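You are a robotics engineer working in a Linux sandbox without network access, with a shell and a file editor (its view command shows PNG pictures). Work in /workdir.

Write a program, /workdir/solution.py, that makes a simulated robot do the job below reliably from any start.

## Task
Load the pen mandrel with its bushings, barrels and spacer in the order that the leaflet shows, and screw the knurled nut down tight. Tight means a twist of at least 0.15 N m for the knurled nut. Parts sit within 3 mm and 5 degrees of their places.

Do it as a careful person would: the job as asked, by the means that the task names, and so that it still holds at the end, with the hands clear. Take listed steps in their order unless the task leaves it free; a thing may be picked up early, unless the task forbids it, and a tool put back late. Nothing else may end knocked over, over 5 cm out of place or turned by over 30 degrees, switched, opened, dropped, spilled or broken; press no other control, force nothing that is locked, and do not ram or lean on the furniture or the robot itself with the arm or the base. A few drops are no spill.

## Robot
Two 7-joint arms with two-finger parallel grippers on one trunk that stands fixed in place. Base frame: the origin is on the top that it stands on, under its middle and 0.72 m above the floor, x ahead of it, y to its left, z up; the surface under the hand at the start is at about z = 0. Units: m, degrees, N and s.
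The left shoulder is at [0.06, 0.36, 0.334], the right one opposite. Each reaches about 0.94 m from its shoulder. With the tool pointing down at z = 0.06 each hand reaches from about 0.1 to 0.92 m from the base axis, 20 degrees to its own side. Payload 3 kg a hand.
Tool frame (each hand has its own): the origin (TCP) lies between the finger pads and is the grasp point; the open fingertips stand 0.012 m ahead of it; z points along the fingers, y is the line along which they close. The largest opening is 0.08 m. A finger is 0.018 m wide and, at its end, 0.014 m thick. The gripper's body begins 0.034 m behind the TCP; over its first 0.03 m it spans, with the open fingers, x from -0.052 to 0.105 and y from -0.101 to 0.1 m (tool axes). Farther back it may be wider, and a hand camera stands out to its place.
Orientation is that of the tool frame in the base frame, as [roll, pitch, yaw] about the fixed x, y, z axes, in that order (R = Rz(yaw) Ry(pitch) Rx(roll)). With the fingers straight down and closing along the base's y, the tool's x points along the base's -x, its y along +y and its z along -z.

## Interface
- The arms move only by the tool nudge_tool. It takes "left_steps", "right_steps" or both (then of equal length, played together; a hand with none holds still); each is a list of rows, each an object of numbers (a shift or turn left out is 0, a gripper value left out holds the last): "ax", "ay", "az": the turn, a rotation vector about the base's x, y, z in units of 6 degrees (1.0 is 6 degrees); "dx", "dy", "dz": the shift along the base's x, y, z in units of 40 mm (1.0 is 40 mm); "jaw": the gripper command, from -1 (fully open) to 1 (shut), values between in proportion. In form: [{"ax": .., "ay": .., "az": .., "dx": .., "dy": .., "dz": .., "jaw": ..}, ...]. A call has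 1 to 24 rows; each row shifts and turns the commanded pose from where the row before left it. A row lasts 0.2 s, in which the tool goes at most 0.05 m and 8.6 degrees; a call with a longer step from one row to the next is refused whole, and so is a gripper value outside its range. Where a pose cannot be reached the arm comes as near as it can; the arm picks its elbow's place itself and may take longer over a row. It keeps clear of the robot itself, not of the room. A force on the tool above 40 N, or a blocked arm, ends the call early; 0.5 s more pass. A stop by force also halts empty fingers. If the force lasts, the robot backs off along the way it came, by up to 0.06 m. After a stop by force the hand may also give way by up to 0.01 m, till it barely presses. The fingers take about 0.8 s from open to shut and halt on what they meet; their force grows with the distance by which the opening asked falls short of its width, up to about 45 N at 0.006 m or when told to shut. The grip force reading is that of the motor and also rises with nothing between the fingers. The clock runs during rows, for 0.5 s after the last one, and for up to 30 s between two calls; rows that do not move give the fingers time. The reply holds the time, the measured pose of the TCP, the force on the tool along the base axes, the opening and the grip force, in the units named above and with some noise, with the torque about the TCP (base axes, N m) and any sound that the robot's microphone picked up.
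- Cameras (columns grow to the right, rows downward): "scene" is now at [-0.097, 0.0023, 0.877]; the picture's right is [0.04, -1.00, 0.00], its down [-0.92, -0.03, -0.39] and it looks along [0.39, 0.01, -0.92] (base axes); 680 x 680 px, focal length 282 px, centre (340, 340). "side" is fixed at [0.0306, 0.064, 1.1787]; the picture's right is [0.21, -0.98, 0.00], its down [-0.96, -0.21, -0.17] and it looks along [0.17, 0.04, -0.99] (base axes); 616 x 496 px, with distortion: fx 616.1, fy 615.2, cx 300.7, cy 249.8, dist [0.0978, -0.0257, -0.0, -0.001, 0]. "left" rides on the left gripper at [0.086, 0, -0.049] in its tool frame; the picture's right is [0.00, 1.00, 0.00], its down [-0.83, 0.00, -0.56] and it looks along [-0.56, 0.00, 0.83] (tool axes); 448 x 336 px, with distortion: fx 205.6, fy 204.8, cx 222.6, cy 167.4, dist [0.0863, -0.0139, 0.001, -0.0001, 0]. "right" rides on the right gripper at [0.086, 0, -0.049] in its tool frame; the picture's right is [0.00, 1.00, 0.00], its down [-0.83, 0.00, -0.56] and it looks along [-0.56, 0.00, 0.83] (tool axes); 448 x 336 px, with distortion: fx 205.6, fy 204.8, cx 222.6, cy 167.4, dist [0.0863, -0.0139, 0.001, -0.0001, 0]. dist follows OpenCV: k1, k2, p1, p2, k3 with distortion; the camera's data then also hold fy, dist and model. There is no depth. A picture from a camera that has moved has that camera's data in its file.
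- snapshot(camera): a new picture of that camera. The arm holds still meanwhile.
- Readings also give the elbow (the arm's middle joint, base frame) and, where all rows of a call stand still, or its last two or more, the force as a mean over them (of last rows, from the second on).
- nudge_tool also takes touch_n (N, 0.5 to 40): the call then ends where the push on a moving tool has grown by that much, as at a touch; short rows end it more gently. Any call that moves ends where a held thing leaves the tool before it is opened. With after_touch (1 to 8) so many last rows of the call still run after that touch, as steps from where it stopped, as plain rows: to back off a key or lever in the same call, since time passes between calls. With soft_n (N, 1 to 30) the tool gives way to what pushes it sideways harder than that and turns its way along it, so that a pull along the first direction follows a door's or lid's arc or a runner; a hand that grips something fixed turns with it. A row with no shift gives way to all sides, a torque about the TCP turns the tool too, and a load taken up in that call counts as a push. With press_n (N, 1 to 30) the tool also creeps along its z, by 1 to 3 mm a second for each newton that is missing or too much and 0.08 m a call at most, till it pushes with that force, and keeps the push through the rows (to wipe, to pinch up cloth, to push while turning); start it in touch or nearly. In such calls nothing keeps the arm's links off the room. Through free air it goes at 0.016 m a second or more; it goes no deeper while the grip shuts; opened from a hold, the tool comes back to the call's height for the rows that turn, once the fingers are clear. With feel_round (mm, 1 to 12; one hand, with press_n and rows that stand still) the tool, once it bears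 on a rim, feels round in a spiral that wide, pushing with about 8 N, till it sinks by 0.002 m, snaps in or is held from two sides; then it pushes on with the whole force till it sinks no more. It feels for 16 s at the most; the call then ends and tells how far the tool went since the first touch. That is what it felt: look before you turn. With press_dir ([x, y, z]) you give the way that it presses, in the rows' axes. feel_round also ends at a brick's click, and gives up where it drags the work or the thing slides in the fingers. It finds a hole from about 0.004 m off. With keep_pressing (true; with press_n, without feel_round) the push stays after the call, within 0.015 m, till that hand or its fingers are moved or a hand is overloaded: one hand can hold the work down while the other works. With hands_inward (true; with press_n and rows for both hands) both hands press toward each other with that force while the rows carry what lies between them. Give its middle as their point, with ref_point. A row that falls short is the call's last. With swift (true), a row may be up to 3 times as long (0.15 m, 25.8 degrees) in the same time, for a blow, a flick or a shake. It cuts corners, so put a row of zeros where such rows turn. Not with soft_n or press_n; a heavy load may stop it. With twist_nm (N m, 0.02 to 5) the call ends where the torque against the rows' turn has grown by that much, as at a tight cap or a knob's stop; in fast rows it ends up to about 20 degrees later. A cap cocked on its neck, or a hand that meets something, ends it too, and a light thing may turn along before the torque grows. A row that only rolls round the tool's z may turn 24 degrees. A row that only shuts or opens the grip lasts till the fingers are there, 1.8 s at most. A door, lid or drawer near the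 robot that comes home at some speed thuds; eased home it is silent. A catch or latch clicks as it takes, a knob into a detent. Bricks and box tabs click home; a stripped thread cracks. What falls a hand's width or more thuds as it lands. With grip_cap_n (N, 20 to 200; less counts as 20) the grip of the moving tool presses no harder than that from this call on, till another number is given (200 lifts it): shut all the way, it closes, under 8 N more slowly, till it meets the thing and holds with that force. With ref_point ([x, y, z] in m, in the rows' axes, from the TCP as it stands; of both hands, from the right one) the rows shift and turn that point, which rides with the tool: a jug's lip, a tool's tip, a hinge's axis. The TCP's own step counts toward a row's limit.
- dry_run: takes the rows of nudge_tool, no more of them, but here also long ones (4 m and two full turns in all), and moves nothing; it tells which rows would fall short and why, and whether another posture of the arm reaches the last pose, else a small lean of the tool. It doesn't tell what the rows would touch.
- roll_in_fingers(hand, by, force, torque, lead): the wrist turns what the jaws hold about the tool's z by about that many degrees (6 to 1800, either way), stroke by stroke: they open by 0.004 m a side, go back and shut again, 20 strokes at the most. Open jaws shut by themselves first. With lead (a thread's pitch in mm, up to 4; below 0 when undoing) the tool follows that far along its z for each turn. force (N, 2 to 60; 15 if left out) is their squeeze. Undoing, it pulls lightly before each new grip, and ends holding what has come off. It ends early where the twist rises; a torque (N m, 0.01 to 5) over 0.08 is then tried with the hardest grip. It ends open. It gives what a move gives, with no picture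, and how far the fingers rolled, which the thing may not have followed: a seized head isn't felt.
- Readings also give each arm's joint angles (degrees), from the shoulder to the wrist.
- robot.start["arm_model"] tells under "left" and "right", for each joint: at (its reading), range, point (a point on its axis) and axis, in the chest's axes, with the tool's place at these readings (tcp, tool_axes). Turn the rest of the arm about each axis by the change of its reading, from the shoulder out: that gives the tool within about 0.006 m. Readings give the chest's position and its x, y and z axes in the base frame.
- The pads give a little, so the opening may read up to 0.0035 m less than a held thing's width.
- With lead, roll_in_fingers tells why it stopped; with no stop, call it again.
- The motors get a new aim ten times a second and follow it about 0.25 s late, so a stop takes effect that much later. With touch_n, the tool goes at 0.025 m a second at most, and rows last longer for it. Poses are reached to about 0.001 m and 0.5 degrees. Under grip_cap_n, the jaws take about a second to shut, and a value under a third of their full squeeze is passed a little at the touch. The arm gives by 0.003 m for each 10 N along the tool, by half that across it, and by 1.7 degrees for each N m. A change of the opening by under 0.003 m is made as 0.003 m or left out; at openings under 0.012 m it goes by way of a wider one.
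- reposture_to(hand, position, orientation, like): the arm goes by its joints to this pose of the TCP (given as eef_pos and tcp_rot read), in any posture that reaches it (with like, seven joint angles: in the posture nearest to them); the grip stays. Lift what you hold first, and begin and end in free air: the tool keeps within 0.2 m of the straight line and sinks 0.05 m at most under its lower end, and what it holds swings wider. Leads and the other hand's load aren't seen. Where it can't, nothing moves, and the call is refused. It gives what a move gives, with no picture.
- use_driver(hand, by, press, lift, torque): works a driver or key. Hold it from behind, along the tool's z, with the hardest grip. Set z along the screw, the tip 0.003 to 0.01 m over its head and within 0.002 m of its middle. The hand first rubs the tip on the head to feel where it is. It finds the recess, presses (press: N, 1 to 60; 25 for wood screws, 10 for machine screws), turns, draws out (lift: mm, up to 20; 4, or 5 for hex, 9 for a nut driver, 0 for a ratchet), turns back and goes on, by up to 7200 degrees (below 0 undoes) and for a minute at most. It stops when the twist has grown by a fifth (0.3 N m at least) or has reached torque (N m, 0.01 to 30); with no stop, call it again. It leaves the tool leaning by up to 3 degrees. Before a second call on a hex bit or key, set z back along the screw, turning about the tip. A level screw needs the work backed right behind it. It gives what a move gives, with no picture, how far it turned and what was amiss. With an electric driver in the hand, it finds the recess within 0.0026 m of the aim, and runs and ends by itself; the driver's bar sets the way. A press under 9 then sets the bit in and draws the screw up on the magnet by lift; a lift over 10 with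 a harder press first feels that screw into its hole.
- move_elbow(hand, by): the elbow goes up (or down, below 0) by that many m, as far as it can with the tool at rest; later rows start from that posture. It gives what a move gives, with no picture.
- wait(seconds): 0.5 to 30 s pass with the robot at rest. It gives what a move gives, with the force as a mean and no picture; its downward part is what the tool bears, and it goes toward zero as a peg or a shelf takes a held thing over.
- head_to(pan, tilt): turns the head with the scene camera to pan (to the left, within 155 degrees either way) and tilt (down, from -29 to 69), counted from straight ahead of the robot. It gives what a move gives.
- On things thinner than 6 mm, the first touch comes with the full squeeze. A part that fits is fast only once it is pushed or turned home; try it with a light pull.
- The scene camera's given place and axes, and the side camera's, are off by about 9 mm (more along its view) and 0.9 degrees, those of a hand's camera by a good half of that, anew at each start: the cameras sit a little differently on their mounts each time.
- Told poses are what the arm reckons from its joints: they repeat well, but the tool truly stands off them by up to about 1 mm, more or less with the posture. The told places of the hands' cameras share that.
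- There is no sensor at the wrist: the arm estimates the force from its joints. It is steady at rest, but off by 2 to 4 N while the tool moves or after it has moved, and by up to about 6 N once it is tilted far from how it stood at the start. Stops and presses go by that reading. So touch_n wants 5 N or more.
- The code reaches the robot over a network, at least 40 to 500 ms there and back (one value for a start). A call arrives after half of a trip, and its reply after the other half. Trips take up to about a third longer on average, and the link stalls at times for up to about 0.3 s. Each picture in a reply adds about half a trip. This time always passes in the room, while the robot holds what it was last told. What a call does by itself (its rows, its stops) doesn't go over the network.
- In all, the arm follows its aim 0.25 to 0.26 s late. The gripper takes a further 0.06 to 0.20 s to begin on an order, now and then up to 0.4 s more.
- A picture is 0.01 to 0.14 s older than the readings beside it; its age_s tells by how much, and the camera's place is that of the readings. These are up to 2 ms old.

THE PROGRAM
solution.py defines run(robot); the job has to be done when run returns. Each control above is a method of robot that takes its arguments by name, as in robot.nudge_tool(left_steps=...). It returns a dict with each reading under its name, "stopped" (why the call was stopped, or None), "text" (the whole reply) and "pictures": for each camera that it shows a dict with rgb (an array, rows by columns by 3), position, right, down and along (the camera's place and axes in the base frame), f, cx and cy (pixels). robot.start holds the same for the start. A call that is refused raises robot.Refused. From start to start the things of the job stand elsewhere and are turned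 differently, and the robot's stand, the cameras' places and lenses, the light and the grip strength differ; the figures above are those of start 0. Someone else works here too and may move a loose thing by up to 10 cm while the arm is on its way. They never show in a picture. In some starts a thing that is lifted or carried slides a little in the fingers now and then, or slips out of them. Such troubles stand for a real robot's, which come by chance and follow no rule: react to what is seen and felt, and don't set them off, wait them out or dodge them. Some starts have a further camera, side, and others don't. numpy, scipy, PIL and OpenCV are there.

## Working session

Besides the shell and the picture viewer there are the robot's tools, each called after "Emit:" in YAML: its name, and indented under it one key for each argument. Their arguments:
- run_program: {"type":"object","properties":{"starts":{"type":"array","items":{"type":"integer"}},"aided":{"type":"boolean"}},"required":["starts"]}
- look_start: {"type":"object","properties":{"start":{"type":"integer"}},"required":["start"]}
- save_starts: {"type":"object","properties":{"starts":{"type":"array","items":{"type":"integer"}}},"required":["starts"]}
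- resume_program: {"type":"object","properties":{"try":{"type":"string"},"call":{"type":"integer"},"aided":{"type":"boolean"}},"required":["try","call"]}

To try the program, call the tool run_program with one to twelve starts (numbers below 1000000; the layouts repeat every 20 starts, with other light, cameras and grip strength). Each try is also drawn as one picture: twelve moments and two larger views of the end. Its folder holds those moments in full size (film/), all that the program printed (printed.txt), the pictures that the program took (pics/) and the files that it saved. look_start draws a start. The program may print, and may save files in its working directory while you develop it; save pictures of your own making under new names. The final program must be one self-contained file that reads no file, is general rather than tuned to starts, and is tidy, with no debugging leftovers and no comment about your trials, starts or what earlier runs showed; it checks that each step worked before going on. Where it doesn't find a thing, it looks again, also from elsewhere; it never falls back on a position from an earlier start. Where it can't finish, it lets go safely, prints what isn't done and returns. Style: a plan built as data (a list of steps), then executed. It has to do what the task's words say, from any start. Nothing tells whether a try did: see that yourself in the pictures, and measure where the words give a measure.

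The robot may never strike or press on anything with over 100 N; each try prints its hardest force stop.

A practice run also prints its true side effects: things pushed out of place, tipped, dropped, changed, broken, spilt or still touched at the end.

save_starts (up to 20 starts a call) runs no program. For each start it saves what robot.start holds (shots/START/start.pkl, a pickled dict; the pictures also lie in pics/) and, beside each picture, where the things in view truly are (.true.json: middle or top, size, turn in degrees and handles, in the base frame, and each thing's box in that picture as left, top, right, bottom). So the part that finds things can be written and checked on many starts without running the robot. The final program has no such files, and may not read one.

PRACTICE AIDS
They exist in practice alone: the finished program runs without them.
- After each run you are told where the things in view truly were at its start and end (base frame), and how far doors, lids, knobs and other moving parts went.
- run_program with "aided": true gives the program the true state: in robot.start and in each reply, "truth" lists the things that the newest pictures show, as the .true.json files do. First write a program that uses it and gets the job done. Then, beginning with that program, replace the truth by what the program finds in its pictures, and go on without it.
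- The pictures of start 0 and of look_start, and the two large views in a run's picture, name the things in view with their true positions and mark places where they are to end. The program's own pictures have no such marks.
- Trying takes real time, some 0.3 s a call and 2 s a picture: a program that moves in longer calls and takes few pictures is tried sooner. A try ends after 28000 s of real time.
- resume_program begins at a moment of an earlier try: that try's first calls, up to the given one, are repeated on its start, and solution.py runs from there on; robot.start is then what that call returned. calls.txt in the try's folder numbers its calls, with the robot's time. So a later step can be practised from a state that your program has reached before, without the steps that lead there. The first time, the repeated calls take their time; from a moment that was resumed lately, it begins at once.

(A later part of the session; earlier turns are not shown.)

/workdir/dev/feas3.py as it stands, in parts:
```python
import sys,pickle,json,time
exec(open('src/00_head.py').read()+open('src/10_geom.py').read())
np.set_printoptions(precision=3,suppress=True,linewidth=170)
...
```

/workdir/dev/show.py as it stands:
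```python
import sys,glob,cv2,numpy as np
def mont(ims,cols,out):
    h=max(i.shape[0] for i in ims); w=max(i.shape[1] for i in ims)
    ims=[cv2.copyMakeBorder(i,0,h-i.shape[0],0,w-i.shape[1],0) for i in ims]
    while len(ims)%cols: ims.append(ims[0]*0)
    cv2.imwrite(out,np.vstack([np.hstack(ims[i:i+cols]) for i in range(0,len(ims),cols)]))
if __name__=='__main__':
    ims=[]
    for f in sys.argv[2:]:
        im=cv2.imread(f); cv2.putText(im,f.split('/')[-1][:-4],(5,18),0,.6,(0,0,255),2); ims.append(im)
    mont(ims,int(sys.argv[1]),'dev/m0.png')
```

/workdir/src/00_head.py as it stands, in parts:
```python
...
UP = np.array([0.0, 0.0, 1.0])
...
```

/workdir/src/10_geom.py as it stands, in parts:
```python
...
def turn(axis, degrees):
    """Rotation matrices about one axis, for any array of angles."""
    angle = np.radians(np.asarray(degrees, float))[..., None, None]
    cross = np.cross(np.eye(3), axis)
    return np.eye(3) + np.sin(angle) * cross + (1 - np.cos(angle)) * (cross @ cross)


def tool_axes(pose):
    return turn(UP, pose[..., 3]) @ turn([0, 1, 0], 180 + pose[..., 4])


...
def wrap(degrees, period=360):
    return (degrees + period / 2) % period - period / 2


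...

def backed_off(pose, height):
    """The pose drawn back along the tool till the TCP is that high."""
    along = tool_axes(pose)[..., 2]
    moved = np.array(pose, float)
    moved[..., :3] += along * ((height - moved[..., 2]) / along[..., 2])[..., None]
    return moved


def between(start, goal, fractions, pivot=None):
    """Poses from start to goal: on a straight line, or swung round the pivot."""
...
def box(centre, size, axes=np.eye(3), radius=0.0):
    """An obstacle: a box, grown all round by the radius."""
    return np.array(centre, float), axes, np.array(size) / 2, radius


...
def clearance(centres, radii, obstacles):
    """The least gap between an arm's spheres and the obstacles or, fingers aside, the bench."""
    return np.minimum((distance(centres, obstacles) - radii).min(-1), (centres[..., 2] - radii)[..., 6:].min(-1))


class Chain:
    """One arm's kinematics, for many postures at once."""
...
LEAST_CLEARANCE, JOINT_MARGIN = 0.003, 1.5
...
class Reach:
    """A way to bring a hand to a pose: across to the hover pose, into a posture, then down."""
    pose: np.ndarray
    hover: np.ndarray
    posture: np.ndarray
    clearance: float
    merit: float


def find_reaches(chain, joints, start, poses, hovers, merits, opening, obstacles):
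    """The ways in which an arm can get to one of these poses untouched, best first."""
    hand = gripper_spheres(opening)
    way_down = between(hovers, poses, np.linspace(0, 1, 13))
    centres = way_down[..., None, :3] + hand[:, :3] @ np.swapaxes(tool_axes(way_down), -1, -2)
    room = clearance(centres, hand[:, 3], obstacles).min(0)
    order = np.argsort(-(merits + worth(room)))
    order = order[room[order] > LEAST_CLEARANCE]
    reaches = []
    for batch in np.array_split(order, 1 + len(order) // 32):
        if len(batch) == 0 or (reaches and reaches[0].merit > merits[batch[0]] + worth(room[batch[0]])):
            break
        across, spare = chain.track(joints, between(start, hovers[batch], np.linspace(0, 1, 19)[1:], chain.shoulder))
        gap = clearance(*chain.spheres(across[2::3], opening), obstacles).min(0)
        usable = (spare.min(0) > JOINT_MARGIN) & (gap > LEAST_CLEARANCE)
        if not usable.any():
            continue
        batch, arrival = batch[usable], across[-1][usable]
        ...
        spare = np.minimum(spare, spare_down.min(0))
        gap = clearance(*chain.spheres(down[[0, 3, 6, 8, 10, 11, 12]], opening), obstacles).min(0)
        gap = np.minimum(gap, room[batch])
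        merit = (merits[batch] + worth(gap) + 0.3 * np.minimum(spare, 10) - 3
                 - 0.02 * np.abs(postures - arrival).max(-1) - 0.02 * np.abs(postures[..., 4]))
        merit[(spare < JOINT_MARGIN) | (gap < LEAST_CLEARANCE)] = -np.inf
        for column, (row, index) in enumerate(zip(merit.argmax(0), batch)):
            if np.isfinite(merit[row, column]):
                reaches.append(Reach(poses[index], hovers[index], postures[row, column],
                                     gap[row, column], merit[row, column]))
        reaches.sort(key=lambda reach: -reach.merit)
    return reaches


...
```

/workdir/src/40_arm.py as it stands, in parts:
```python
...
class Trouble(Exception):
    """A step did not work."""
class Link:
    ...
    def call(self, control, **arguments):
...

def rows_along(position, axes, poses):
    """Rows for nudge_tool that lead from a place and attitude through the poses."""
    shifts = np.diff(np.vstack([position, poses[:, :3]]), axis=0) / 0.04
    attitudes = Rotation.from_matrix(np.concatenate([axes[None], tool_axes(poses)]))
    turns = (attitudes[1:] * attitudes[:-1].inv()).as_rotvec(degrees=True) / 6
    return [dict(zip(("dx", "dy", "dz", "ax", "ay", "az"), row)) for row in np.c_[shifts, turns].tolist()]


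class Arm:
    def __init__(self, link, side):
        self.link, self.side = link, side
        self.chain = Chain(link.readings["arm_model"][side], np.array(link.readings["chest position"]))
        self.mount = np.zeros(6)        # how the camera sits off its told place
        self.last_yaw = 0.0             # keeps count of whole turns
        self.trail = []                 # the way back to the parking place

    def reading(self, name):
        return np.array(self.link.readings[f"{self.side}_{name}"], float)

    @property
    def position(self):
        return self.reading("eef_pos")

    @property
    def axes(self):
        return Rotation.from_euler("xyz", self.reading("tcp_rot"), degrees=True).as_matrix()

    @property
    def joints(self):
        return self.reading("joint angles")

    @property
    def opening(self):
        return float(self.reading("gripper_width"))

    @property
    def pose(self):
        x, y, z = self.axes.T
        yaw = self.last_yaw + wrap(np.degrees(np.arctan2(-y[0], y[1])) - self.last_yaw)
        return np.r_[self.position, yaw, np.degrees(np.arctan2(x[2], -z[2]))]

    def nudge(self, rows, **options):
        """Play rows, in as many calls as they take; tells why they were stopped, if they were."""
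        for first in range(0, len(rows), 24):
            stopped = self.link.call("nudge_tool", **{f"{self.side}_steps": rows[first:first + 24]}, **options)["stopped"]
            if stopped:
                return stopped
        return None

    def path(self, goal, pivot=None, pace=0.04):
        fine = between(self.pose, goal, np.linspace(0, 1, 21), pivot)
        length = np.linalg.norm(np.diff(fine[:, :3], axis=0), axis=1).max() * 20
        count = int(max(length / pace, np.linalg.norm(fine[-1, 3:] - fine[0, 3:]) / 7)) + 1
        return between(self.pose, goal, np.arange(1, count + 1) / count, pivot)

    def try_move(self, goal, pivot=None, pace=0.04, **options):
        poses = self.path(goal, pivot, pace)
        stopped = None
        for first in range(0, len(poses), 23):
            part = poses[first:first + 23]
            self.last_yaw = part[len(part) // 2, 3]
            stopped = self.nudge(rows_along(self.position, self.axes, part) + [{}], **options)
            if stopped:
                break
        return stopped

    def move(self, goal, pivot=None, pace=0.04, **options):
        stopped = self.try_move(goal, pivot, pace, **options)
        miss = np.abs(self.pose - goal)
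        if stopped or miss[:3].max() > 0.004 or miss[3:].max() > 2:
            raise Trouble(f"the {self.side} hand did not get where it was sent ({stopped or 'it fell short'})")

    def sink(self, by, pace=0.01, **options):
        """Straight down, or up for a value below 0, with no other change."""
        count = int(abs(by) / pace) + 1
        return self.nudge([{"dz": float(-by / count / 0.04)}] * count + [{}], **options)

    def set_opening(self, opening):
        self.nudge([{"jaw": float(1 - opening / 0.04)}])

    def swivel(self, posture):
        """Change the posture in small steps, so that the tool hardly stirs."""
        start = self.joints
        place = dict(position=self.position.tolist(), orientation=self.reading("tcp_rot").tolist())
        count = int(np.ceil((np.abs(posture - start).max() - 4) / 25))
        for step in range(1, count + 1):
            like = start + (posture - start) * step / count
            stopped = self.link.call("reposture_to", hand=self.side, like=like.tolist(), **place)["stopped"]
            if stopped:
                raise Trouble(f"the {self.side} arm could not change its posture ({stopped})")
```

```bash
cd /workdir; sed 's/right joints allow.*//; s/left joints allow.*//' runs/007_start7/printed.txt | cut -c1-330 | head -120
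```

```text
    nudge_ l {} [359.3, 480.3, 380.0] [-179.9, 0.0, -159.9] F [1.2, 0.9, -0.4] T [0.26, 0.14, 0.01] w 0.0802 0.0 1.6 
    repost l {} [359.5, 480.2, 379.9] [-179.9, 0.0, -159.9] F [-0.4, 0.5, -0.9] T [-0.14, 0.05, 0.13] w 0.0802 0.2 3.1 
    repost l {} [359.5, 480.4, 380.0] [-179.9, 0.0, -159.8] F [1.3, 0.0, -1.7] T [-0.01, 0.08, 0.0] w 0.0802 0.0 4.4 
    nudge_ r {} [359.4, -479.9, 380.3] [-180.0, -0.2, 160.3] F [0.1, 1.0, -2.2] T [-0.13, 0.1, -0.18] w 0.0802 0.1 8.8 
    repost r {} [359.2, -479.7, 380.3] [-180.0, -0.2, 160.3] F [-0.3, 0.1, -1.9] T [-0.08, -0.01, -0.07] w 0.0802 0.0 10.0 
    repost r {} [359.3, -479.6, 380.1] [-180.0, -0.2, 160.3] F [0.3, 1.3, -2.0] T [-0.15, 0.11, -0.1] w 0.0802 0.1 11.3 
    repost r {} [359.7, -479.5, 380.8] [-180.0, -0.2, 160.3] F [-0.5, 2.1, -2.2] T [-0.26, -0.01, -0.12] w 0.0802 0.0 12.6 
    nudge_ r {} [249.3, 149.9, 253.2] [-179.9, 0.0, -179.9] F [0.3, -0.8, -1.7] T [0.01, 0.01, -0.02] w 0.0802 0.0 18.0 
    repost r {} [249.5, 149.8, 253.2] [-180.0, -0.2, -179.8] F [-0.6, 0.5, -2.2] T [-0.16, -0.09, -0.14] w 0.0802 0.1 19.1 
TRUTH [('steel', [0.374, 0.218, 0.007], -140.0, 0), ('long ', [0.23, 0.013, 0.027], -115.0, 0), ('brass', [0.364, 0.334, 0.006], 136.0, 0), ('short', [0.271, 0.347, 0.021], 56.0, 0), ('mandr', [0.156, 0.151, 0.006], -21.0, 0), ('knurl', [0.362, 0.118, 0.007], 58.0, 0), ('pen m', [0.551, 0.236, 0.133], -88.0, 0)]
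PART steel bushing Reach(pose=array([3.74e-01, 2.18e-01, 1.35e-02, 9.00e+01, 0.00e+00]), hover=array([ 0.374,  0.218,  0.255, 90.   ,  0.   ]), posture=array([-77.92024816, -32.01077637, 131.56967405,  97.50928904,
        26.52417184,  62.64017405, -44.55541394]), clearance=np.float64(0.006844191696328751), merit=np.float64(-20.283116243305233))
    nudge_ r {} [249.4, 149.7, 253.1] [-180.0, -0.2, -179.8] F [-0.7, 0.5, -2.3] T [-0.16, -0.09, -0.14] w 0.0255 0.1 20.9 
    nudge_ r {} [374.2, 218.2, 254.5] [-180.0, 0.1, -90.2] F [-2.3, 1.2, -1.5] T [-0.19, -0.25, -0.09] w 0.0255 0.1 24.2 
    nudge_ r {} [374.5, 218.0, 77.1] [179.9, -0.1, -89.8] F [-0.5, 1.1, -0.2] T [-0.12, -0.12, 0.0] w 0.0255 0.2 26.0 
NEAR [('steel', [0.374, 0.218, 0.007]), ('long ', [0.23, 0.013, 0.027]), ('brass', [0.364, 0.334, 0.006]), ('short', [0.271, 0.347, 0.021]), ('mandr', [0.156, 0.151, 0.006]), ('knurl', [0.362, 0.118, 0.007]), ('pen m', [0.551, 0.236, 0.133])]
    nudge_ r {'touch_n': 12} [373.8, 218.4, 14.4] [-179.8, 0.2, -90.2] F [-0.1, 0.4, -1.0] T [0.01, -0.09, -0.04] w 0.0255 0.0 29.5 
    nudge_ r {} [373.6, 218.4, 14.1] [-179.8, 0.2, -90.2] F [-0.2, 0.3, -1.0] T [0.02, -0.08, -0.03] w 0.0125 29.0 30.7 
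    nudge_ r {} [374.7, 216.8, 255.2] [-179.8, 0.2, -90.1] F [-0.4, 2.1, -3.1] T [-0.14, -0.14, -0.14] w 0.0125 29.5 32.9 
    nudge_ r {} [373.7, 218.6, 254.8] [179.8, -0.4, -89.6] F [0.3, 1.6, -2.3] T [-0.08, -0.03, -0.19] w 0.0125 29.5 33.9 
    nudge_ r {} [250.5, 150.0, 254.6] [-179.9, 0.3, -179.9] F [-0.6, -0.2, -1.8] T [0.05, -0.04, -0.08] w 0.0125 28.9 37.2 
    nudge_ r {} [249.3, 149.7, 254.6] [-179.9, -0.2, 179.6] F [-0.7, 0.5, -1.2] T [-0.04, 0.0, -0.07] w 0.0125 28.9 38.2 
HELD [0.249, 0.15, 0.248] 130.0 0 rel [-0.3  0.3  0.5]
    nudge_ r {} [250.1, 150.0, 213.0] [179.7, 0.2, -179.9] F [-0.5, 1.5, -0.6] T [-0.17, -0.02, 0.01] w 0.0125 28.8 39.6 
    nudge_ r {} [250.6, 150.4, 205.8] [-179.8, 0.2, -179.9] F [-0.4, 1.6, -0.8] T [-0.18, 0.02, -0.06] w 0.0125 29.0 40.8 
    nudge_ r {'touch_n': 10} [249.7, 150.6, 197.1] [-179.8, 0.2, -179.8] F [-0.6, 1.4, -1.2] T [-0.09, -0.08, 0.01] w 0.0125 29.0 42.6 
IN at 0 0
    nudge_ r {'touch_n': 15} [250.1, 150.3, 162.1] [-179.8, 0.2, -179.9] F [-0.5, 1.2, -0.8] T [-0.15, 0.05, -0.01] w 0.0125 29.0 44.7 
    nudge_ r {} [250.2, 150.3, 162.1] [-179.7, -0.3, -179.9] F [-0.5, 2.0, -1.3] T [-0.23, 0.06, -0.02] w 0.0266 0.0 45.7 
    nudge_ r {} [250.1, 150.3, 255.8] [-179.8, -0.3, -179.9] F [0.1, 1.0, -2.1] T [-0.06, 0.02, -0.16] w 0.0266 0.1 47.3 
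    nudge_ r {} [250.3, 150.2, 254.7] [-179.8, 0.2, -179.9] F [0.3, 1.8, -1.8] T [-0.15, 0.1, -0.19] w 0.0266 0.1 48.3 
TRUTH [('steel', [0.25, 0.15, 0.041], 130.0, 0), ('long ', [0.23, 0.013, 0.027], -115.0, 0), ('brass', [0.364, 0.334, 0.006], 136.0, 0), ('short', [0.271, 0.347, 0.021], 56.0, 0), ('steel', [0.26, -0.162, 0.007], 63.0, 0), ('mandr', [0.156, 0.151, 0.006], -21.0, 0), ('knurl', [0.362, 0.118, 0.007], 58.0, 0)]
PART long walnut barrel Reach(pose=array([2.3e-01, 1.3e-02, 4.3e-02, 6.5e+01, 0.0e+00]), hover=array([2.30e-01, 1.30e-02, 2.55e-01, 6.50e+01, 0.00e+00]), posture=array([ 26.51387348, -22.44039102,  39.29714982, 149.49260108,
        18.47520746,  49.73768181, -13.57243483]), clearance=np.float64(0.06071666517196832), merit=np.float64(-0.6495408094898769))
    nudge_ r {} [250.2, 150.1, 254.7] [179.7, 0.2, -179.9] F [0.0, 2.0, -2.1] T [-0.21, 0.06, -0.23] w 0.0346 0.0 49.5 
    nudge_ r {} [229.6, 12.5, 254.6] [-179.8, -0.2, -115.1] F [-0.3, 1.3, -0.8] T [-0.14, -0.01, -0.09] w 0.0346 0.1 52.2 
    repost r {} [229.6, 12.8, 255.0] [-179.8, -0.2, -115.1] F [-0.3, 1.5, -0.9] T [-0.25, -0.07, -0.02] w 0.0346 0.1 53.4 
    nudge_ r {} [229.6, 12.8, 145.6] [-179.8, -0.2, -115.2] F [0.6, 1.9, -1.0] T [-0.22, 0.04, -0.05] w 0.0346 0.2 54.8 
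NEAR [('steel', [0.25, 0.15, 0.041]), ('long ', [0.23, 0.013, 0.027]), ('brass', [0.364, 0.334, 0.006]), ('short', [0.271, 0.347, 0.021]), ('mandr', [0.156, 0.151, 0.006]), ('knurl', [0.362, 0.118, 0.007]), ('pen m', [0.551, 0.236, 0.133])]
    nudge_ r {'touch_n': 12} [230.1, 12.5, 42.2] [180.0, 0.2, -114.7] F [-1.2, 0.5, -1.6] T [-0.15, -0.09, -0.06] w 0.0346 0.1 59.9 
    nudge_ r {} [230.1, 12.5, 42.3] [180.0, 0.2, -114.7] F [-1.1, 0.5, -1.4] T [-0.14, -0.08, -0.06] w 0.0213 29.1 61.0 
    nudge_ r {} [230.5, 12.8, 153.8] [179.9, 0.3, -114.7] F [-0.7, 0.8, -2.4] T [-0.18, -0.09, -0.16] w 0.0 19.4 62.3 
    nudge_ r {} [230.1, 13.3, 255.3] [180.0, 0.2, -114.7] F [-0.1, 2.1, -1.9] T [-0.21, 0.08, -0.18] w 0.0 19.9 63.6 
    repost r {} [229.9, 13.3, 255.1] [180.0, 0.2, -114.7] F [-0.3, 1.8, -2.2] T [-0.16, 0.02, -0.12] w 0.0 19.9 64.8 
    nudge_ r {} [250.5, 149.6, 255.9] [-179.9, 0.1, 179.9] F [-0.7, 0.6, -1.4] T [-0.03, -0.06, -0.11] w 0.0 19.7 67.5 
    nudge_ r {} [249.8, 150.4, 254.4] [-179.9, 0.1, -180.0] F [-0.5, 0.8, -1.6] T [-0.12, -0.05, -0.07] w 0.0 19.7 68.5 
HELD [0.208, -0.036, 0.011] -37.0 90 rel [ -41.8 -186.4 -227.6]
LOST
    wait r {} [249.8, 150.4, 254.4] [-179.9, 0.1, -180.0] F [-0.5, 0.7, -1.7] T [-0.11, -0.04, -0.07] w 0.0 19.5 72.2 
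TRUTH [('steel', [0.25, 0.15, 0.041], 130.0, 0), ('long ', [0.208, -0.036, 0.011], -37.0, 90), ('brass', [0.364, 0.334, 0.006], 136.0, 0), ('short', [0.271, 0.347, 0.021], 56.0, 0), ('steel', [0.26, -0.162, 0.007], 63.0, 0), ('mandr', [0.156, 0.151, 0.006], -21.0, 0), ('knurl', [0.362, 0.118, 0.007], 58.0, 0)]
PART long walnut barrel Reach(pose=array([ 2.08e-01, -3.60e-02,  4.30e-02,  5.30e+01,  0.00e+00]), hover=array([ 2.08e-01, -3.60e-02,  2.55e-01,  5.30e+01,  0.00e+00]), posture=array([ 23.30385931, -37.13045812,  43.57474205, 157.49559213,
        30.40409787,  55.31364807, -10.988055  ]), clearance=np.float64(0.04600474899213834), merit=np.float64(-0.7324311405123741))
    nudge_ r {} [249.7, 150.4, 254.3] [-179.9, 0.1, -180.0] F [-0.6, 0.7, -1.7] T [-0.11, -0.04, -0.07] w 0.0338 0.0 73.5 
    nudge_ r {} [208.1, -35.8, 255.2] [179.8, -0.3, -126.8] F [-1.8, 2.2, -1.3] T [-0.27, -0.15, -0.1] w 0.0338 0.1 76.0 
    nudge_ r {} [207.7, -36.2, 146.0] [179.9, 0.1, -126.9] F [-0.7, 1.8, -1.1] T [-0.28, -0.1, -0.07] w 0.0338 0.0 77.4 
NEAR [('steel', [0.25, 0.15, 0.041]), ('long ', [0.208, -0.036, 0.011]), ('brass', [0.364, 0.334, 0.006]), ('short', [0.271, 0.347, 0.021]), ('steel', [0.26, -0.162, 0.007]), ('mandr', [0.156, 0.151, 0.006]), ('knurl', [0.362, 0.118, 0.007])]
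    nudge_ r {'touch_n': 12} [207.8, -36.8, 43.1] [179.9, 0.1, -126.9] F [-0.6, 1.1, -2.0] T [-0.11, -0.03, 0.04] w 0.0338 0.0 82.4 
    nudge_ r {} [207.8, -36.8, 43.1] [179.9, 0.1, -126.9] F [-0.6, 1.2, -2.0] T [-0.1, -0.04, 0.02] w 0.0 22.5 83.6 
    nudge_ r {} [207.7, -35.6, 255.2] [-179.8, 0.0, -127.3] F [-0.7, 0.2, -1.5] T [-0.01, -0.11, -0.1] w 0.0 22.9 86.3 
    nudge_ r {} [207.9, -35.8, 255.0] [-179.8, 0.0, -126.8] F [-0.8, 0.3, -1.9] T [-0.02, -0.07, -0.1] w 0.0 22.5 87.3 
    nudge_ r {} [250.6, 149.4, 255.0] [179.7, -0.3, 180.0] F [-0.1, 0.4, -1.8] T [-0.08, -0.03, -0.17] w 0.0 23.6 89.7 
    nudge_ r {} [249.6, 150.2, 254.9] [-179.9, 0.3, -179.9] F [0.0, 0.8, -1.0] T [-0.08, 0.03, -0.16] w 0.0 22.4 90.6 
HELD [0.208, -0.036, 0.011] -37.0 90 rel [ -41.6 -186.2 -227.3]
LOST
    wait r {} [249.6, 150.2, 254.9] [-179.9, 0.3, -179.9] F [0.0, 0.8, -1.0] T [-0.08, 0.02, -0.17] w 0.0 23.2 94.3 
TRUTH [('steel', [0.25, 0.15, 0.041], 130.0, 0), ('long ', [0.208, -0.036, 0.011], -37.0, 90), ('brass', [0.364, 0.334, 0.006], 136.0, 0), ('short', [0.271, 0.347, 0.021], 56.0, 0), ('steel', [0.26, -0.162, 0.007], 63.0, 0), ('mandr', [0.156, 0.151, 0.006], -21.0, 0), ('knurl', [0.362, 0.118, 0.007], 58.0, 0)]
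PART long walnut barrel Reach(pose=array([ 2.08e-01, -3.60e-02,  4.30e-02,  5.30e+01,  0.00e+00]), hover=array([ 2.08e-01, -3.60e-02,  2.55e-01,  5.30e+01,  0.00e+00]), posture=array([ 35.30509429, -32.16560973,  31.4734152 , 158.31281151,
        20.72423138,  51.77712124,  -3.48426716]), clearance=np.float64(0.046004830537049415), merit=np.float64(-0.8017196351502848))
    nudge_ r {} [249.6, 150.2, 254.9] [-179.9, 0.3, -179.9] F [0.0, 0.8, -1.0] T [-0.07, 0.03, -0.16] w 0.0338 0.0 95.6 
    nudge_ r {} [208.1, -36.5, 254.3] [179.8, 0.1, -127.2] F [-0.6, 1.1, -1.4] T [-0.1, -0.05, -0.11] w 0.0338 0.0 98.0 
    repost r {} [208.0, -36.6, 254.0] [179.8, 0.0, -127.2] F [-1.1, 1.0, -0.4] T [-0.09, -0.07, -0.06] w 0.0338 0.1 99.1 
    nudge_ r {} [208.2, -35.8, 146.4] [179.8, 0.0, -127.2] F [-0.8, 0.4, -1.5] T [-0.12, -0.06, -0.07] w 0.0338 0.1 100.5 
NEAR [('steel', [0.25, 0.15, 0.041]), ('long ', [0.208, -0.036, 0.011]), ('brass', [0.364, 0.334, 0.006]), ('short', [0.271, 0.347, 0.021]), ('steel', [0.26, -0.162, 0.007]), ('mandr', [0.156, 0.151, 0.006]), ('knurl', [0.362, 0.118, 0.007])]
    nudge_ r {'touch_n': 12} [208.2, -35.8, 42.3] [-179.9, 0.2, -126.9] F [0.8, 1.8, -1.3] T [-0.16, 0.11, -0.02] w 0.0338 0.0 105.7 
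    nudge_ r {} [208.2, -35.9, 42.2] [-179.9, 0.2, -126.9] F [0.8, 1.8, -1.5] T [-0.19, 0.12, -0.02] w 0.0 23.1 106.8 
    nudge_ r {} [207.9, -36.3, 255.4] [-179.7, 0.1, -126.8] F [-1.8, 1.9, -1.8] T [-0.29, -0.25, -0.12] w 0.0 23.2 109.0 
    nudge_ r {} [208.2, -35.2, 255.4] [179.9, -0.3, -126.8] F [-1.9, 1.2, -2.0] T [-0.16, -0.31, -0.08] w 0.0 22.5 109.9 
    repost r {} [207.9, -35.1, 255.6] [179.9, -0.3, -126.8] F [-0.9, 1.5, -2.4] T [-0.18, -0.08, -0.04] w 0.0 22.3 110.9 
    nudge_ r {} [250.6, 150.1, 255.1] [180.0, 0.0, 179.8] F [0.9, 0.6, -1.2] T [-0.19, -0.05, -0.05] w 0.0 23.0 113.3 
    nudge_ r {} [249.8, 150.0, 254.6] [179.9, 0.0, 179.9] F [1.0, 1.0, -2.4] T [-0.23, -0.01, -0.11] w 0.0 22.9 114.2 
    repost r {} [249.9, 150.0, 254.6] [179.9, 0.0, 179.9] F [0.9, 0.8, -2.1] T [-0.2, 0.05, -0.05] w 0.0 22.4 115.2 
HELD [0.208, -0.036, 0.011] -37.0 90 rel [ -41.9 -186.  -227.9]
LOST
    wait r {} [249.9, 150.0, 254.6] [179.9, 0.0, 179.9] F [1.1, 0.9, -2.1] T [-0.19, 0.05, -0.06] w 0.0 22.4 118.8 
TRUTH [('steel', [0.25, 0.15, 0.041], 130.0, 0), ('long ', [0.208, -0.036, 0.011], -37.0, 90), ('brass', [0.364, 0.334, 0.006], 136.0, 0), ('short', [0.271, 0.347, 0.021], 56.0, 0), ('steel', [0.26, -0.162, 0.007], 63.0, 0), ('mandr', [0.156, 0.151, 0.006], -21.0, 0), ('knurl', [0.362, 0.118, 0.007], 58.0, 0)]
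NO REACH brass bushing
TRUTH [('steel', [0.25, 0.15, 0.041], 130.0, 0), ('long ', [0.208, -0.036, 0.011], -37.0, 90), ('brass', [0.364, 0.334, 0.006], 136.0, 0), ('short', [0.271, 0.347, 0.021], 56.0, 0), ('steel', [0.26, -0.162, 0.007], 63.0, 0), ('mandr', [0.156, 0.151, 0.006], -21.0, 0), ('knurl', [0.362, 0.118, 0.007], 58.0, 0)]
NO REACH short maple barrel
TRUTH [('steel', [0.25, 0.15, 0.041], 130.0, 0), ('long ', [0.208, -0.036, 0.011], -37.0, 90), ('brass', [0.364, 0.334, 0.006], 136.0, 0), ('short', [0.271, 0.347, 0.021], 56.0, 0), ('steel', [0.26, -0.162, 0.007], 63.0, 0), ('mandr', [0.156, 0.151, 0.006], -21.0, 0), ('knurl', [0.362, 0.118, 0.007], 58.0, 0)]
PART steel bushing Reach(pose=array([ 0.26  , -0.162 ,  0.0135,  0.    ,  0.    ]), hover=array([ 0.26 , -0.162,  0.255,  0.   ,  0.   ]), posture=array([ -0.54829683, -62.67090261,  48.2243201 , 167.27194383,
        44.32158113,  71.49941754,   9.42102309]), clearance=np.float64(0.045499228645623495), merit=np.float64(-4.0441772609619795))
    nudge_ r {} [249.9, 150.0, 254.6] [179.9, 0.0, 179.9] F [1.1, 0.8, -2.0] T [-0.19, 0.05, -0.05] w 0.0258 0.1 120.6 
    nudge_ r {} [259.8, -162.1, 254.1] [179.9, 0.0, 179.9] F [-0.8, 1.0, -2.6] T [-0.1, 0.02, -0.18] w 0.0258 0.1 123.5 
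    repost r {} [259.8, -161.8, 254.3] [180.0, 0.0, 179.9] F [-1.4, 0.2, -2.2] T [-0.02, -0.01, -0.13] w 0.0258 0.1 124.7 
    nudge_ r {} [259.8, -162.2, 77.5] [-180.0, 0.0, 180.0] F [0.4, 0.3, -0.7] T [-0.03, 0.05, -0.07] w 0.0258 0.1 126.4 
NEAR [('steel', [0.25, 0.15, 0.041]), ('long ', [0.208, -0.036, 0.011]), ('brass', [0.364, 0.334, 0.006]), ('short', [0.271, 0.347, 0.021]), ('steel', [0.26, -0.162, 0.007]), ('mandr', [0.156, 0.151, 0.006]), ('knurl', [0.362, 0.118, 0.007])]
    nudge_ r {'touch_n': 12} [259.9, -162.2, 12.4] [-180.0, 0.0, 179.9] F [-0.6, 1.5, -0.4] T [-0.26, -0.1, -0.08] w 0.0258 0.1 129.9 
    nudge_ r {} [259.9, -162.2, 12.4] [-180.0, 0.0, 179.9] F [-0.6, 1.5, -0.4] T [-0.26, -0.09, -0.08] w 0.0118 29.1 131.1 
    nudge_ r {} [259.4, -162.4, 255.9] [-180.0, 0.0, 179.9] F [-0.4, 1.3, -2.5] T [-0.16, -0.05, -0.06] w 0.0118 29.2 133.3 
    nudge_ r {} [260.3, -162.3, 255.8] [-180.0, 0.0, 179.9] F [-0.8, 1.5, -2.5] T [-0.21, -0.09, -0.06] w 0.0118 28.8 134.3 
    repost r {} [260.5, -162.4, 255.3] [-180.0, 0.0, 179.9] F [-0.5, 1.0, -2.2] T [-0.11, -0.14, -0.05] w 0.0118 29.2 135.4 
    nudge_ r {} [249.7, 150.7, 255.7] [179.8, 0.0, 179.9] F [0.3, 0.6, -2.2] T [-0.13, -0.06, -0.13] w 0.0118 28.9 138.3 
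    nudge_ r {} [250.0, 149.3, 255.7] [-180.0, 0.0, 179.9] F [0.1, 0.9, -2.0] T [-0.13, -0.05, -0.17] w 0.0118 28.9 139.3 
    repost r {} [250.0, 149.2, 255.6] [-180.0, 0.0, 179.9] F [-1.1, 0.8, -2.2] T [-0.08, -0.18, -0.16] w 0.0118 28.7 140.2 
HELD [0.251, 0.149, 0.248] 68.0 0 rel [ 1.  -0.2 -2.2]
    nudge_ r {} [249.9, 150.3, 211.1] [-180.0, 0.0, 179.9] F [-1.1, 2.1, -2.5] T [-0.25, -0.13, -0.08] w 0.0118 29.1 141.5 
    nudge_ r {} [249.4, 150.9, 203.5] [-180.0, 0.0, 179.9] F [-0.1, 1.7, -1.6] T [-0.16, 0.02, -0.1] w 0.0118 28.7 142.7 
    nudge_ r {'touch_n': 10} [249.4, 150.6, 194.8] [-179.9, 0.0, 179.9] F [-1.6, -2.4, 0.1] T [-0.29, -0.15, -0.1] w 0.0118 28.8 144.4 
IN at 0 0
    nudge_ r {'touch_n': 15} [249.3, 150.4, 163.4] [-180.0, 0.0, 179.9] F [-1.1, 1.4, -1.1] T [-0.24, -0.09, 0.02] w 0.0118 28.6 146.4 
    nudge_ r {} [249.3, 150.4, 163.4] [-180.0, 0.0, 179.9] F [-1.3, 1.5, -0.9] T [-0.24, -0.1, 0.02] w 0.0258 0.1 147.4 
    nudge_ r {} [249.4, 150.7, 254.5] [-180.0, 0.0, 179.9] F [-0.2, 1.8, -1.4] T [-0.21, 0.02, -0.07] w 0.0258 0.1 149.0 
    nudge_ r {} [250.4, 150.9, 255.6] [-180.0, 0.0, 179.9] F [-0.8, 1.9, -1.2] T [-0.23, -0.04, -0.12] w 0.0258 0.1 150.0 
TRUTH [('steel', [0.25, 0.15, 0.041], 129.0, 0), ('long ', [0.208, -0.036, 0.011], -37.0, 90), ('brass', [0.364, 0.334, 0.006], 136.0, 0), ('short', [0.271, 0.347, 0.021], 56.0, 0), ('steel', [0.25, 0.15, 0.055], 68.0, 0), ('mandr', [0.156, 0.151, 0.006], -21.0, 0), ('knurl', [0.362, 0.118, 0.007], 58.0, 0)]
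PART spacer Reach(pose=array([1.56e-01, 1.51e-01, 1.35e-02, 4.50e+01, 0.00e+00]), hover=array([ 0.156,  0.151,  0.255, 45.   ,  0.   ]), posture=array([-57.58777072,  -1.00075026, 136.85549407, 129.81422733,
         0.90413945,  49.45647439,  33.68043265]), clearance=np.float64(0.02015035122872154), merit=np.float64(-5.005270067933052))
    nudge_ r {} [250.3, 150.9, 255.6] [-180.0, 0.0, -179.8] F [-0.5, 1.9, -1.4] T [-0.22, 0.0, -0.13] w 0.0296 0.1 151.3 
    nudge_ r {} [155.9, 150.1, 254.2] [-179.8, 0.1, -135.0] F [-1.7, 1.8, -1.5] T [-0.3, -0.21, -0.14] w 0.0296 0.0 153.4 
    repost r {} [156.2, 149.6, 254.4] [-179.8, 0.2, -135.1] F [-0.4, 2.3, -2.2] T [-0.28, -0.04, -0.13] w 0.0296 0.0 154.7 
    repost r {} [155.4, 149.9, 254.3] [-179.8, 0.1, -135.1] F [-0.2, 1.3, -1.4] T [-0.16, -0.02, -0.17] w 0.0296 0.0 156.0 
```

View /workdir/runs/007_start7/film.png

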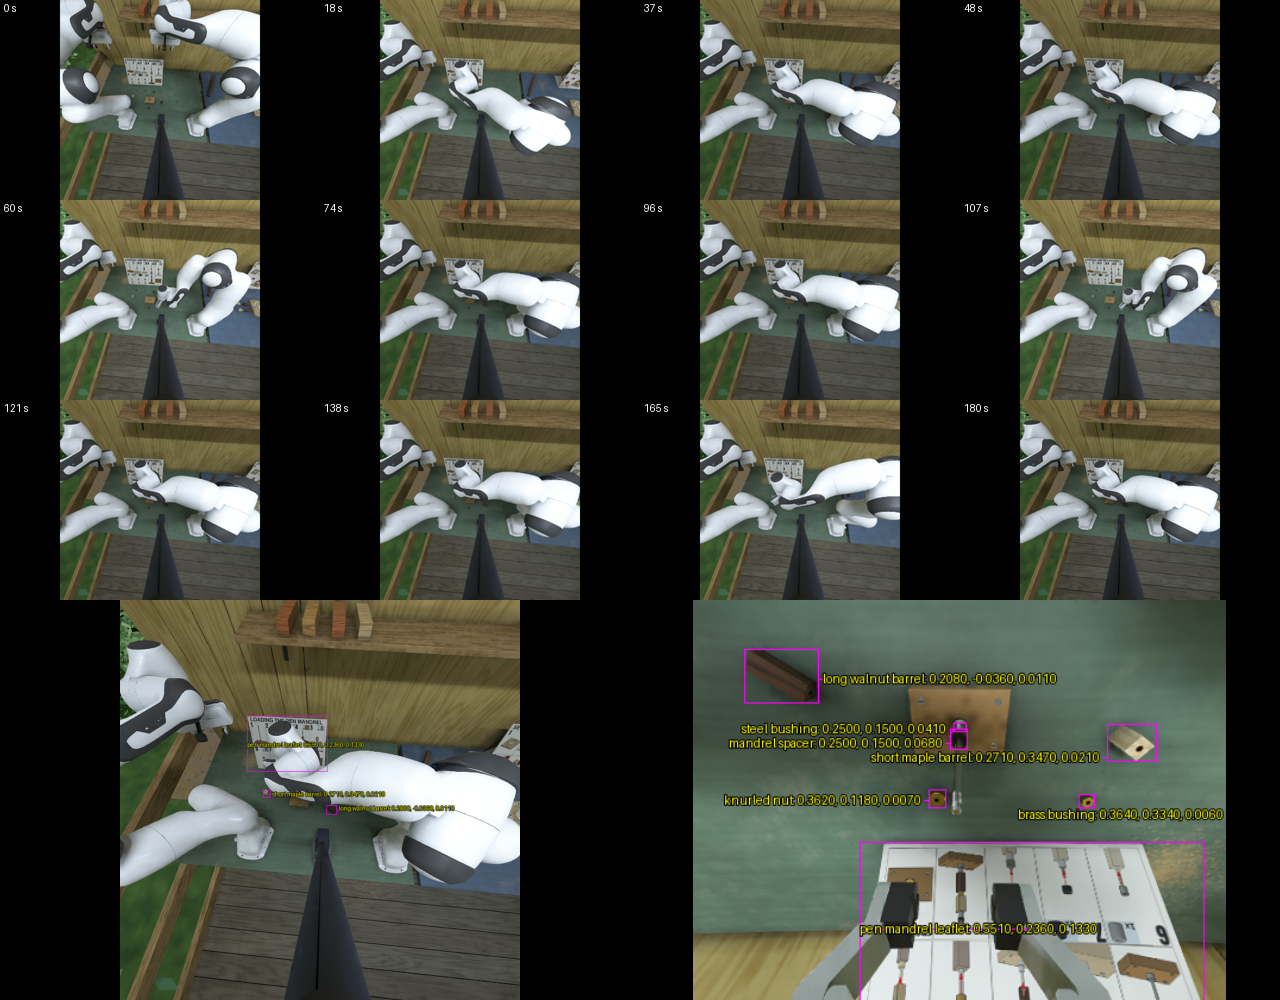

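```bash
cd /workdir; grep -n "62.3" runs/007_start7/printed.txt; sed -n 30,50p runs/007_start7/calls.txt | cut -c1-300; ls runs/007_start7 runs/007_start7/pics | head -70
```

```text
12:        26.52417184,  62.64017405, -44.55541394]), clearance=np.float64(0.006844191696328751), merit=np.float64(-20.283116243305233))
42:    nudge_ r {} [230.5, 12.8, 153.8] [179.9, 0.3, -114.7] F [-0.7, 0.8, -2.4] T [-0.18, -0.09, -0.16] w 0.0 19.4 62.3 right joints allow a turn about the tool's z of: [160.0, -200.0] | stopped in row 4 (right hand): the held thing left the tool; the commanded pose is now the measured one
100:    nudge_ r {} [260.3, -162.3, 255.8] [-180.0, 0.0, 179.9] F [-0.8, 1.5, -2.5] T [-0.21, -0.09, -0.06] w 0.0118 28.8 134.3 right joints allow a turn about the tool's z of: [130.0, -300.0]
124:    nudge_ r {} [156.1, 151.1, 13.3] [179.9, -0.2, -135.1] F [-1.2, 1.9, -1.7] T [-0.31, -0.13, -0.19] w 0.0152 29.5 162.3 right joints allow a turn about the tool's z of: [10.0, -220.0]
30 45.7 s snapshot
31 47.3 s nudge_tool
32 48.3 s nudge_tool
33 48.3 s snapshot
34 48.4 s snapshot
35 49.5 s nudge_tool
36 52.2 s nudge_tool
37 53.4 s reposture_to
38 54.8 s nudge_tool
39 54.9 s snapshot
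40 55.0 s snapshot
41 59.9 s nudge_tool
42 61.0 s nudge_tool
43 61.1 s snapshot
44 62.3 s nudge_tool
45 63.6 s nudge_tool
46 64.8 s reposture_to
47 67.5 s nudge_tool
48 68.5 s nudge_tool
49 68.6 s snapshot
50 68.7 s snapshot
runs/007_start7:
calls.txt
film
film.png
pics
printed.txt
solution.py

runs/007_start7/pics:
000_left.json
000_left.png
000_right.json
000_right.png
000_scene.json
000_scene.png
000_side.json
000_side.png
012_side.json
012_side.png
017_right.json
017_right.png
018_side.json
018_side.png
022_right.json
022_right.png
028_right.json
028_right.png
029_side.json
029_side.png
036_right.json
036_right.png
040_right.json
040_right.png
041_side.json
041_side.png
047_right.json
047_right.png
048_side.json
048_side.png
052_right.json
052_right.png
059_right.json
059_right.png
060_side.json
060_side.png
062_side.json
062_side.png
067_right.json
067_right.png
068_side.json
068_side.png
072_right.json
072_right.png
078_right.json
078_right.png
079_side.json
079_side.png
081_side.json
081_side.png
087_right.json
087_right.png
088_side.json
088_side.png
093_right.json
093_right.png
101_right.json
101_right.png
102_side.json
102_side.png
104_side.json
```

```bash
cd /workdir; python - <<'E'
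import re
s=open('src/10_geom.py').read()
s=s.replace('''def backed_off(pose, height):
    """The pose drawn back along the tool till the TCP is that high."""
    along = tool_axes(pose)[..., 2]
    moved''','''def backed_off(pose, height):
    """The pose drawn back till the TCP is that high, on a slant of half the tool's tilt."""
    along = tool_axes(pose * [1, 1, 1, 1, 0.5])[..., 2]
    moved''')
s=s.replace('''    pose: np.ndarray
    hover: np.ndarray
    posture: np.ndarray
''','''    choice: int
    pose: np.ndarray
    hover: np.ndarray
    posture: np.ndarray
''').replace("Reach(poses[index]","Reach(index, poses[index]")
s=s.replace('''    way_down = between(hovers, poses, np.linspace(0, 1, 13))
    centres = way_down[..., None, :3] + hand[:, :3] @ np.swapaxes(tool_axes(way_down), -1, -2)
    room = clearance(centres, hand[:, 3], obstacles).min(0)
''','''    way_down = between(hovers, poses, np.linspace(0, 1, 13))
    spread = hand[:, :3] @ np.swapaxes(tool_axes(poses), -1, -2)
    room = np.full(len(poses), np.inf)
    for level in way_down[::-1]:
        free = room > LEAST_CLEARANCE
        room[free] = np.minimum(room[free], clearance(level[free, None, :3] + spread[free], hand[:, 3], obstacles))
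''')
open('src/10_geom.py','w').write(s)
E
cat > src/20_view.py <<'E'


# ------------------------------------------------------------------------------------------
# Pictures
# ------------------------------------------------------------------------------------------

def camera_axes(picture):
    return Rotation.from_matrix(np.array([picture["right"], picture["down"], picture["along"]]).T).as_matrix()


class View:
    """A picture and its camera. A hand's camera is placed by the hand's reading and its mount."""

    def __init__(self, picture, arm=None):
        self.rgb = picture["rgb"].astype(np.float32)
        self.size = np.array(self.rgb.shape[1::-1])
        self.focal = np.array([picture["f"], picture.get("fy", picture["f"])])
        self.middle = np.array([picture["cx"], picture["cy"]])
        self.distortion = np.array(picture.get("dist", np.zeros(5)), float)
        self.place, self.axes = np.array(picture["position"], float), camera_axes(picture)
        if arm:
            self.tcp, self.tool, self.opening = arm.position, self.axes @ arm.camera_axes.T, arm.opening
            self.told = self.tcp + self.tool @ arm.camera_place, self.axes
            self.remount(arm.mount)

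    def remount(self, mount):
        """Shift and turn the camera from its told place, in its own axes."""
        place, axes = self.told
        self.place, self.axes = place + axes @ mount[:3], axes @ Rotation.from_rotvec(mount[3:]).as_matrix()
        return self

    def project(self, points):
        local = (points - self.place) @ self.axes
        flat = local[..., :2] / np.maximum(local[..., 2:], 1e-3)
        k1, k2, p1, p2, k3 = self.distortion
        r2 = np.minimum((flat * flat).sum(-1, keepdims=True), 3.0)
        skew = 2 * flat * (flat @ [p2, p1])[..., None] + r2 * [p2, p1]
        return (flat * (1 + r2 * (k1 + r2 * (k2 + r2 * k3))) + skew) * self.focal + self.middle

    def shows(self, pixels, margin=2):
        return ((pixels > margin) & (pixels < self.size - 1 - margin)).all(-1)


def sample(image, pixels):
    """The image's values at an array of pixels [column, row], with a last axis for its channels."""
    layers = np.moveaxis(np.atleast_3d(image), -1, 0)
    return np.stack([map_coordinates(layer, [pixels[..., 1], pixels[..., 0]], order=1, mode="nearest")
                     for layer in layers], -1)


def grid(centre, half, step, z=0.0):
    """Points of a level square, with x along the first axis and y along the second."""
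    offsets = np.arange(-round(half / step), round(half / step) + 1) * step
    return np.stack(np.broadcast_arrays(centre[0] + offsets[:, None], centre[1] + offsets, z), -1)


@dataclass(eq=False)
class Part:
    """A loose part. Its lean is 0 when it stands, 90 when its top points along its yaw, 180 on its head."""
    kind: Kind
    centre: np.ndarray
    yaw: float = 0.0
    lean: float = 0.0
    score: float = 0.0

    @property
    def axes(self):
        return turn(UP, self.yaw) @ turn([0, 1, 0], self.lean)

    @property
    def obstacle(self):
        return box(self.centre, [self.kind.width, self.kind.width, self.kind.height], self.axes)
E
python - <<'E'
s=open('/workdir/src/40_arm.py').read()
i=s.index('class Arm:')
s=s[:i]+'''class Arm:
    def __init__(self, link, side):
        self.link, self.side = link, side
        start = link.readings
        self.chain = Chain(start["arm_model"][side], np.array(start["chest position"]))
        self.camera_place = (start["pictures"][side]["position"] - self.position) @ self.axes
        self.camera_axes = self.axes.T @ camera_axes(start["pictures"][side])
        self.mount = np.zeros(6)        # how the camera truly sits off its told place
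        self.last_yaw = 0.0             # keeps count of whole turns
        self.aim = self.position, self.axes
        self.trail = []                 # the way back to the parking place
        mirror = 1 if side == "left" else -1
        self.parking = np.array([0.36, 0.48 * mirror, 0.38, 20 * mirror, 0])
        self.parked = np.array([26 * mirror, -55, -37 * mirror, 148, -30 * mirror, 82, 27 * mirror], float)

    def reading(self, name):
        return np.array(self.link.readings[f"{self.side}_{name}"], float)

    @property
    def position(self):
        return self.reading("eef_pos")

    @property
    def axes(self):
        return Rotation.from_euler("xyz", self.reading("tcp_rot"), degrees=True).as_matrix()

    @property
    def joints(self):
        return self.reading("joint angles")

    @property
    def opening(self):
        return float(self.reading("gripper_width"))

    @property
    def pose(self):
        x, y, z = self.axes.T
        yaw = self.last_yaw + wrap(np.degrees(np.arctan2(-y[0], y[1])) - self.last_yaw)
        return np.r_[self.position, yaw, np.degrees(np.arctan2(x[2], -z[2]))]

    def look(self):
        return View(self.link.call("snapshot", camera=self.side)["pictures"][self.side], self)

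    def control(self, name, **arguments):
        """A control that moves this arm by itself."""
        reply = self.link.call(name, hand=self.side, **arguments)
        self.aim = self.position, self.axes
        return reply

    def play(self, positions, attitudes, **options):
        """Lead the tool through places and attitudes, a row each; tells why it was stopped, if it was."""
        for first in range(0, len(positions), 22):
            places, axes = positions[first:first + 22], attitudes[first:first + 22]
            rows = rows_along(np.vstack([self.aim[0], places]), np.concatenate([self.aim[1][None], axes]))
            stopped = self.link.call("nudge_tool", **{f"{self.side}_steps": rows + [{}]}, **options)["stopped"]
            self.last_yaw = self.pose[3]
            if stopped or np.linalg.norm(self.position - places[-1]) > 0.004:
                self.aim = self.position, self.axes
                return stopped or "it fell short"
            self.aim = places[-1], axes[-1]
        return None

    def try_move(self, goal, pivot=None, pace=0.04, **options):
        fine = between(self.pose, goal, np.linspace(0, 1, 21), pivot)
        length = np.linalg.norm(np.diff(fine[:, :3], axis=0), axis=1).max() * 20
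        count = int(max(length / pace, np.linalg.norm(fine[-1, 3:] - fine[0, 3:]) / 7)) + 1
        poses = between(self.pose, goal, np.arange(1, count + 1) / count, pivot)
        return self.play(poses[:, :3], tool_axes(poses), **options)

    def move(self, goal, pivot=None, pace=0.04, **options):
        stopped = self.try_move(goal, pivot, pace, **options)
        if stopped:
            raise Trouble(f"the {self.side} hand did not get where it was sent: {stopped}")

    def shift(self, steps, **options):
        """Shift the tool from its aim by these steps, a row each."""
        return self.play(self.aim[0] + np.cumsum(steps, axis=0), np.tile(self.aim[1], (len(steps), 1, 1)), **options)

    def sink(self, by, pace=0.01, **options):
        """Straight down, or up for a value below 0."""
        count = int(abs(by) / pace) + 1
        return self.shift([-by / count * UP] * count, **options)

    def set_opening(self, opening):
        self.link.call("nudge_tool", **{f"{self.side}_steps": [{"jaw": float(1 - opening / 0.04)}]})

    def swivel(self, posture):
        """Change the posture in small steps, so that the tool hardly stirs."""
        start, (position, axes) = self.joints, self.aim
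        place = dict(position=position.tolist(),
                     orientation=Rotation.from_matrix(axes).as_euler("xyz", degrees=True).tolist())
        count = int(np.ceil((np.abs(posture - start).max() - 4) / 25))
        for step in range(1, count + 1):
            like = start + (posture - start) * step / count
            stopped = self.control("reposture_to", like=like.tolist(), **place)["stopped"]
            if stopped:
                raise Trouble(f"the {self.side} arm could not change its posture: {stopped}")
            self.aim = position, axes

    def travel(self, hover, posture):
        """Across to a hover pose, swinging round the shoulder, and into a posture."""
        self.trail.append([self.pose, self.joints, None])
        self.move(hover, self.chain.shoulder)
        self.trail[-1][2] = self.joints
        self.swivel(posture)

    def retrace(self):
        """Undo the last travel."""
        pose, posture, arrival = self.trail[-1]
        if arrival is not None:
            self.swivel(arrival)
        self.move(pose, self.chain.shoulder)
        self.swivel(posture)
        self.trail.pop()
'''
a=s.index('def rows_along'); b=s.index('class Arm:')
s=s[:a]+'''def rows_along(positions, attitudes):
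    """Rows for nudge_tool that lead from the first place and attitude through the others."""
    attitudes = Rotation.from_matrix(attitudes)
    turns = (attitudes[1:] * attitudes[:-1].inv()).as_rotvec(degrees=True) / 6
    shifts = np.diff(positions, axis=0) / 0.04
    return [dict(zip(("dx", "dy", "dz", "ax", "ay", "az"), row)) for row in np.c_[shifts, turns].tolist()]


'''+s[b:]
open('/workdir/src/40_arm.py','w').write(s)
E
python - <<'E'
import pickle,json,cv2,numpy as np,sys,glob
sys.path.insert(0,'/workdir/dev')
from show import mont
fs=sorted(glob.glob('/workdir/runs/007_start7/pics/*right.png'))[1:17]
ims=[]
for f in fs:
    im=cv2.imread(f); cv2.putText(im,f.split('/')[-1][:-4],(5,18),0,.6,(0,0,255),2); ims.append(im)
mont(ims,4,'/workdir/dev/m0.png')
E
```

```text
(no output)
```

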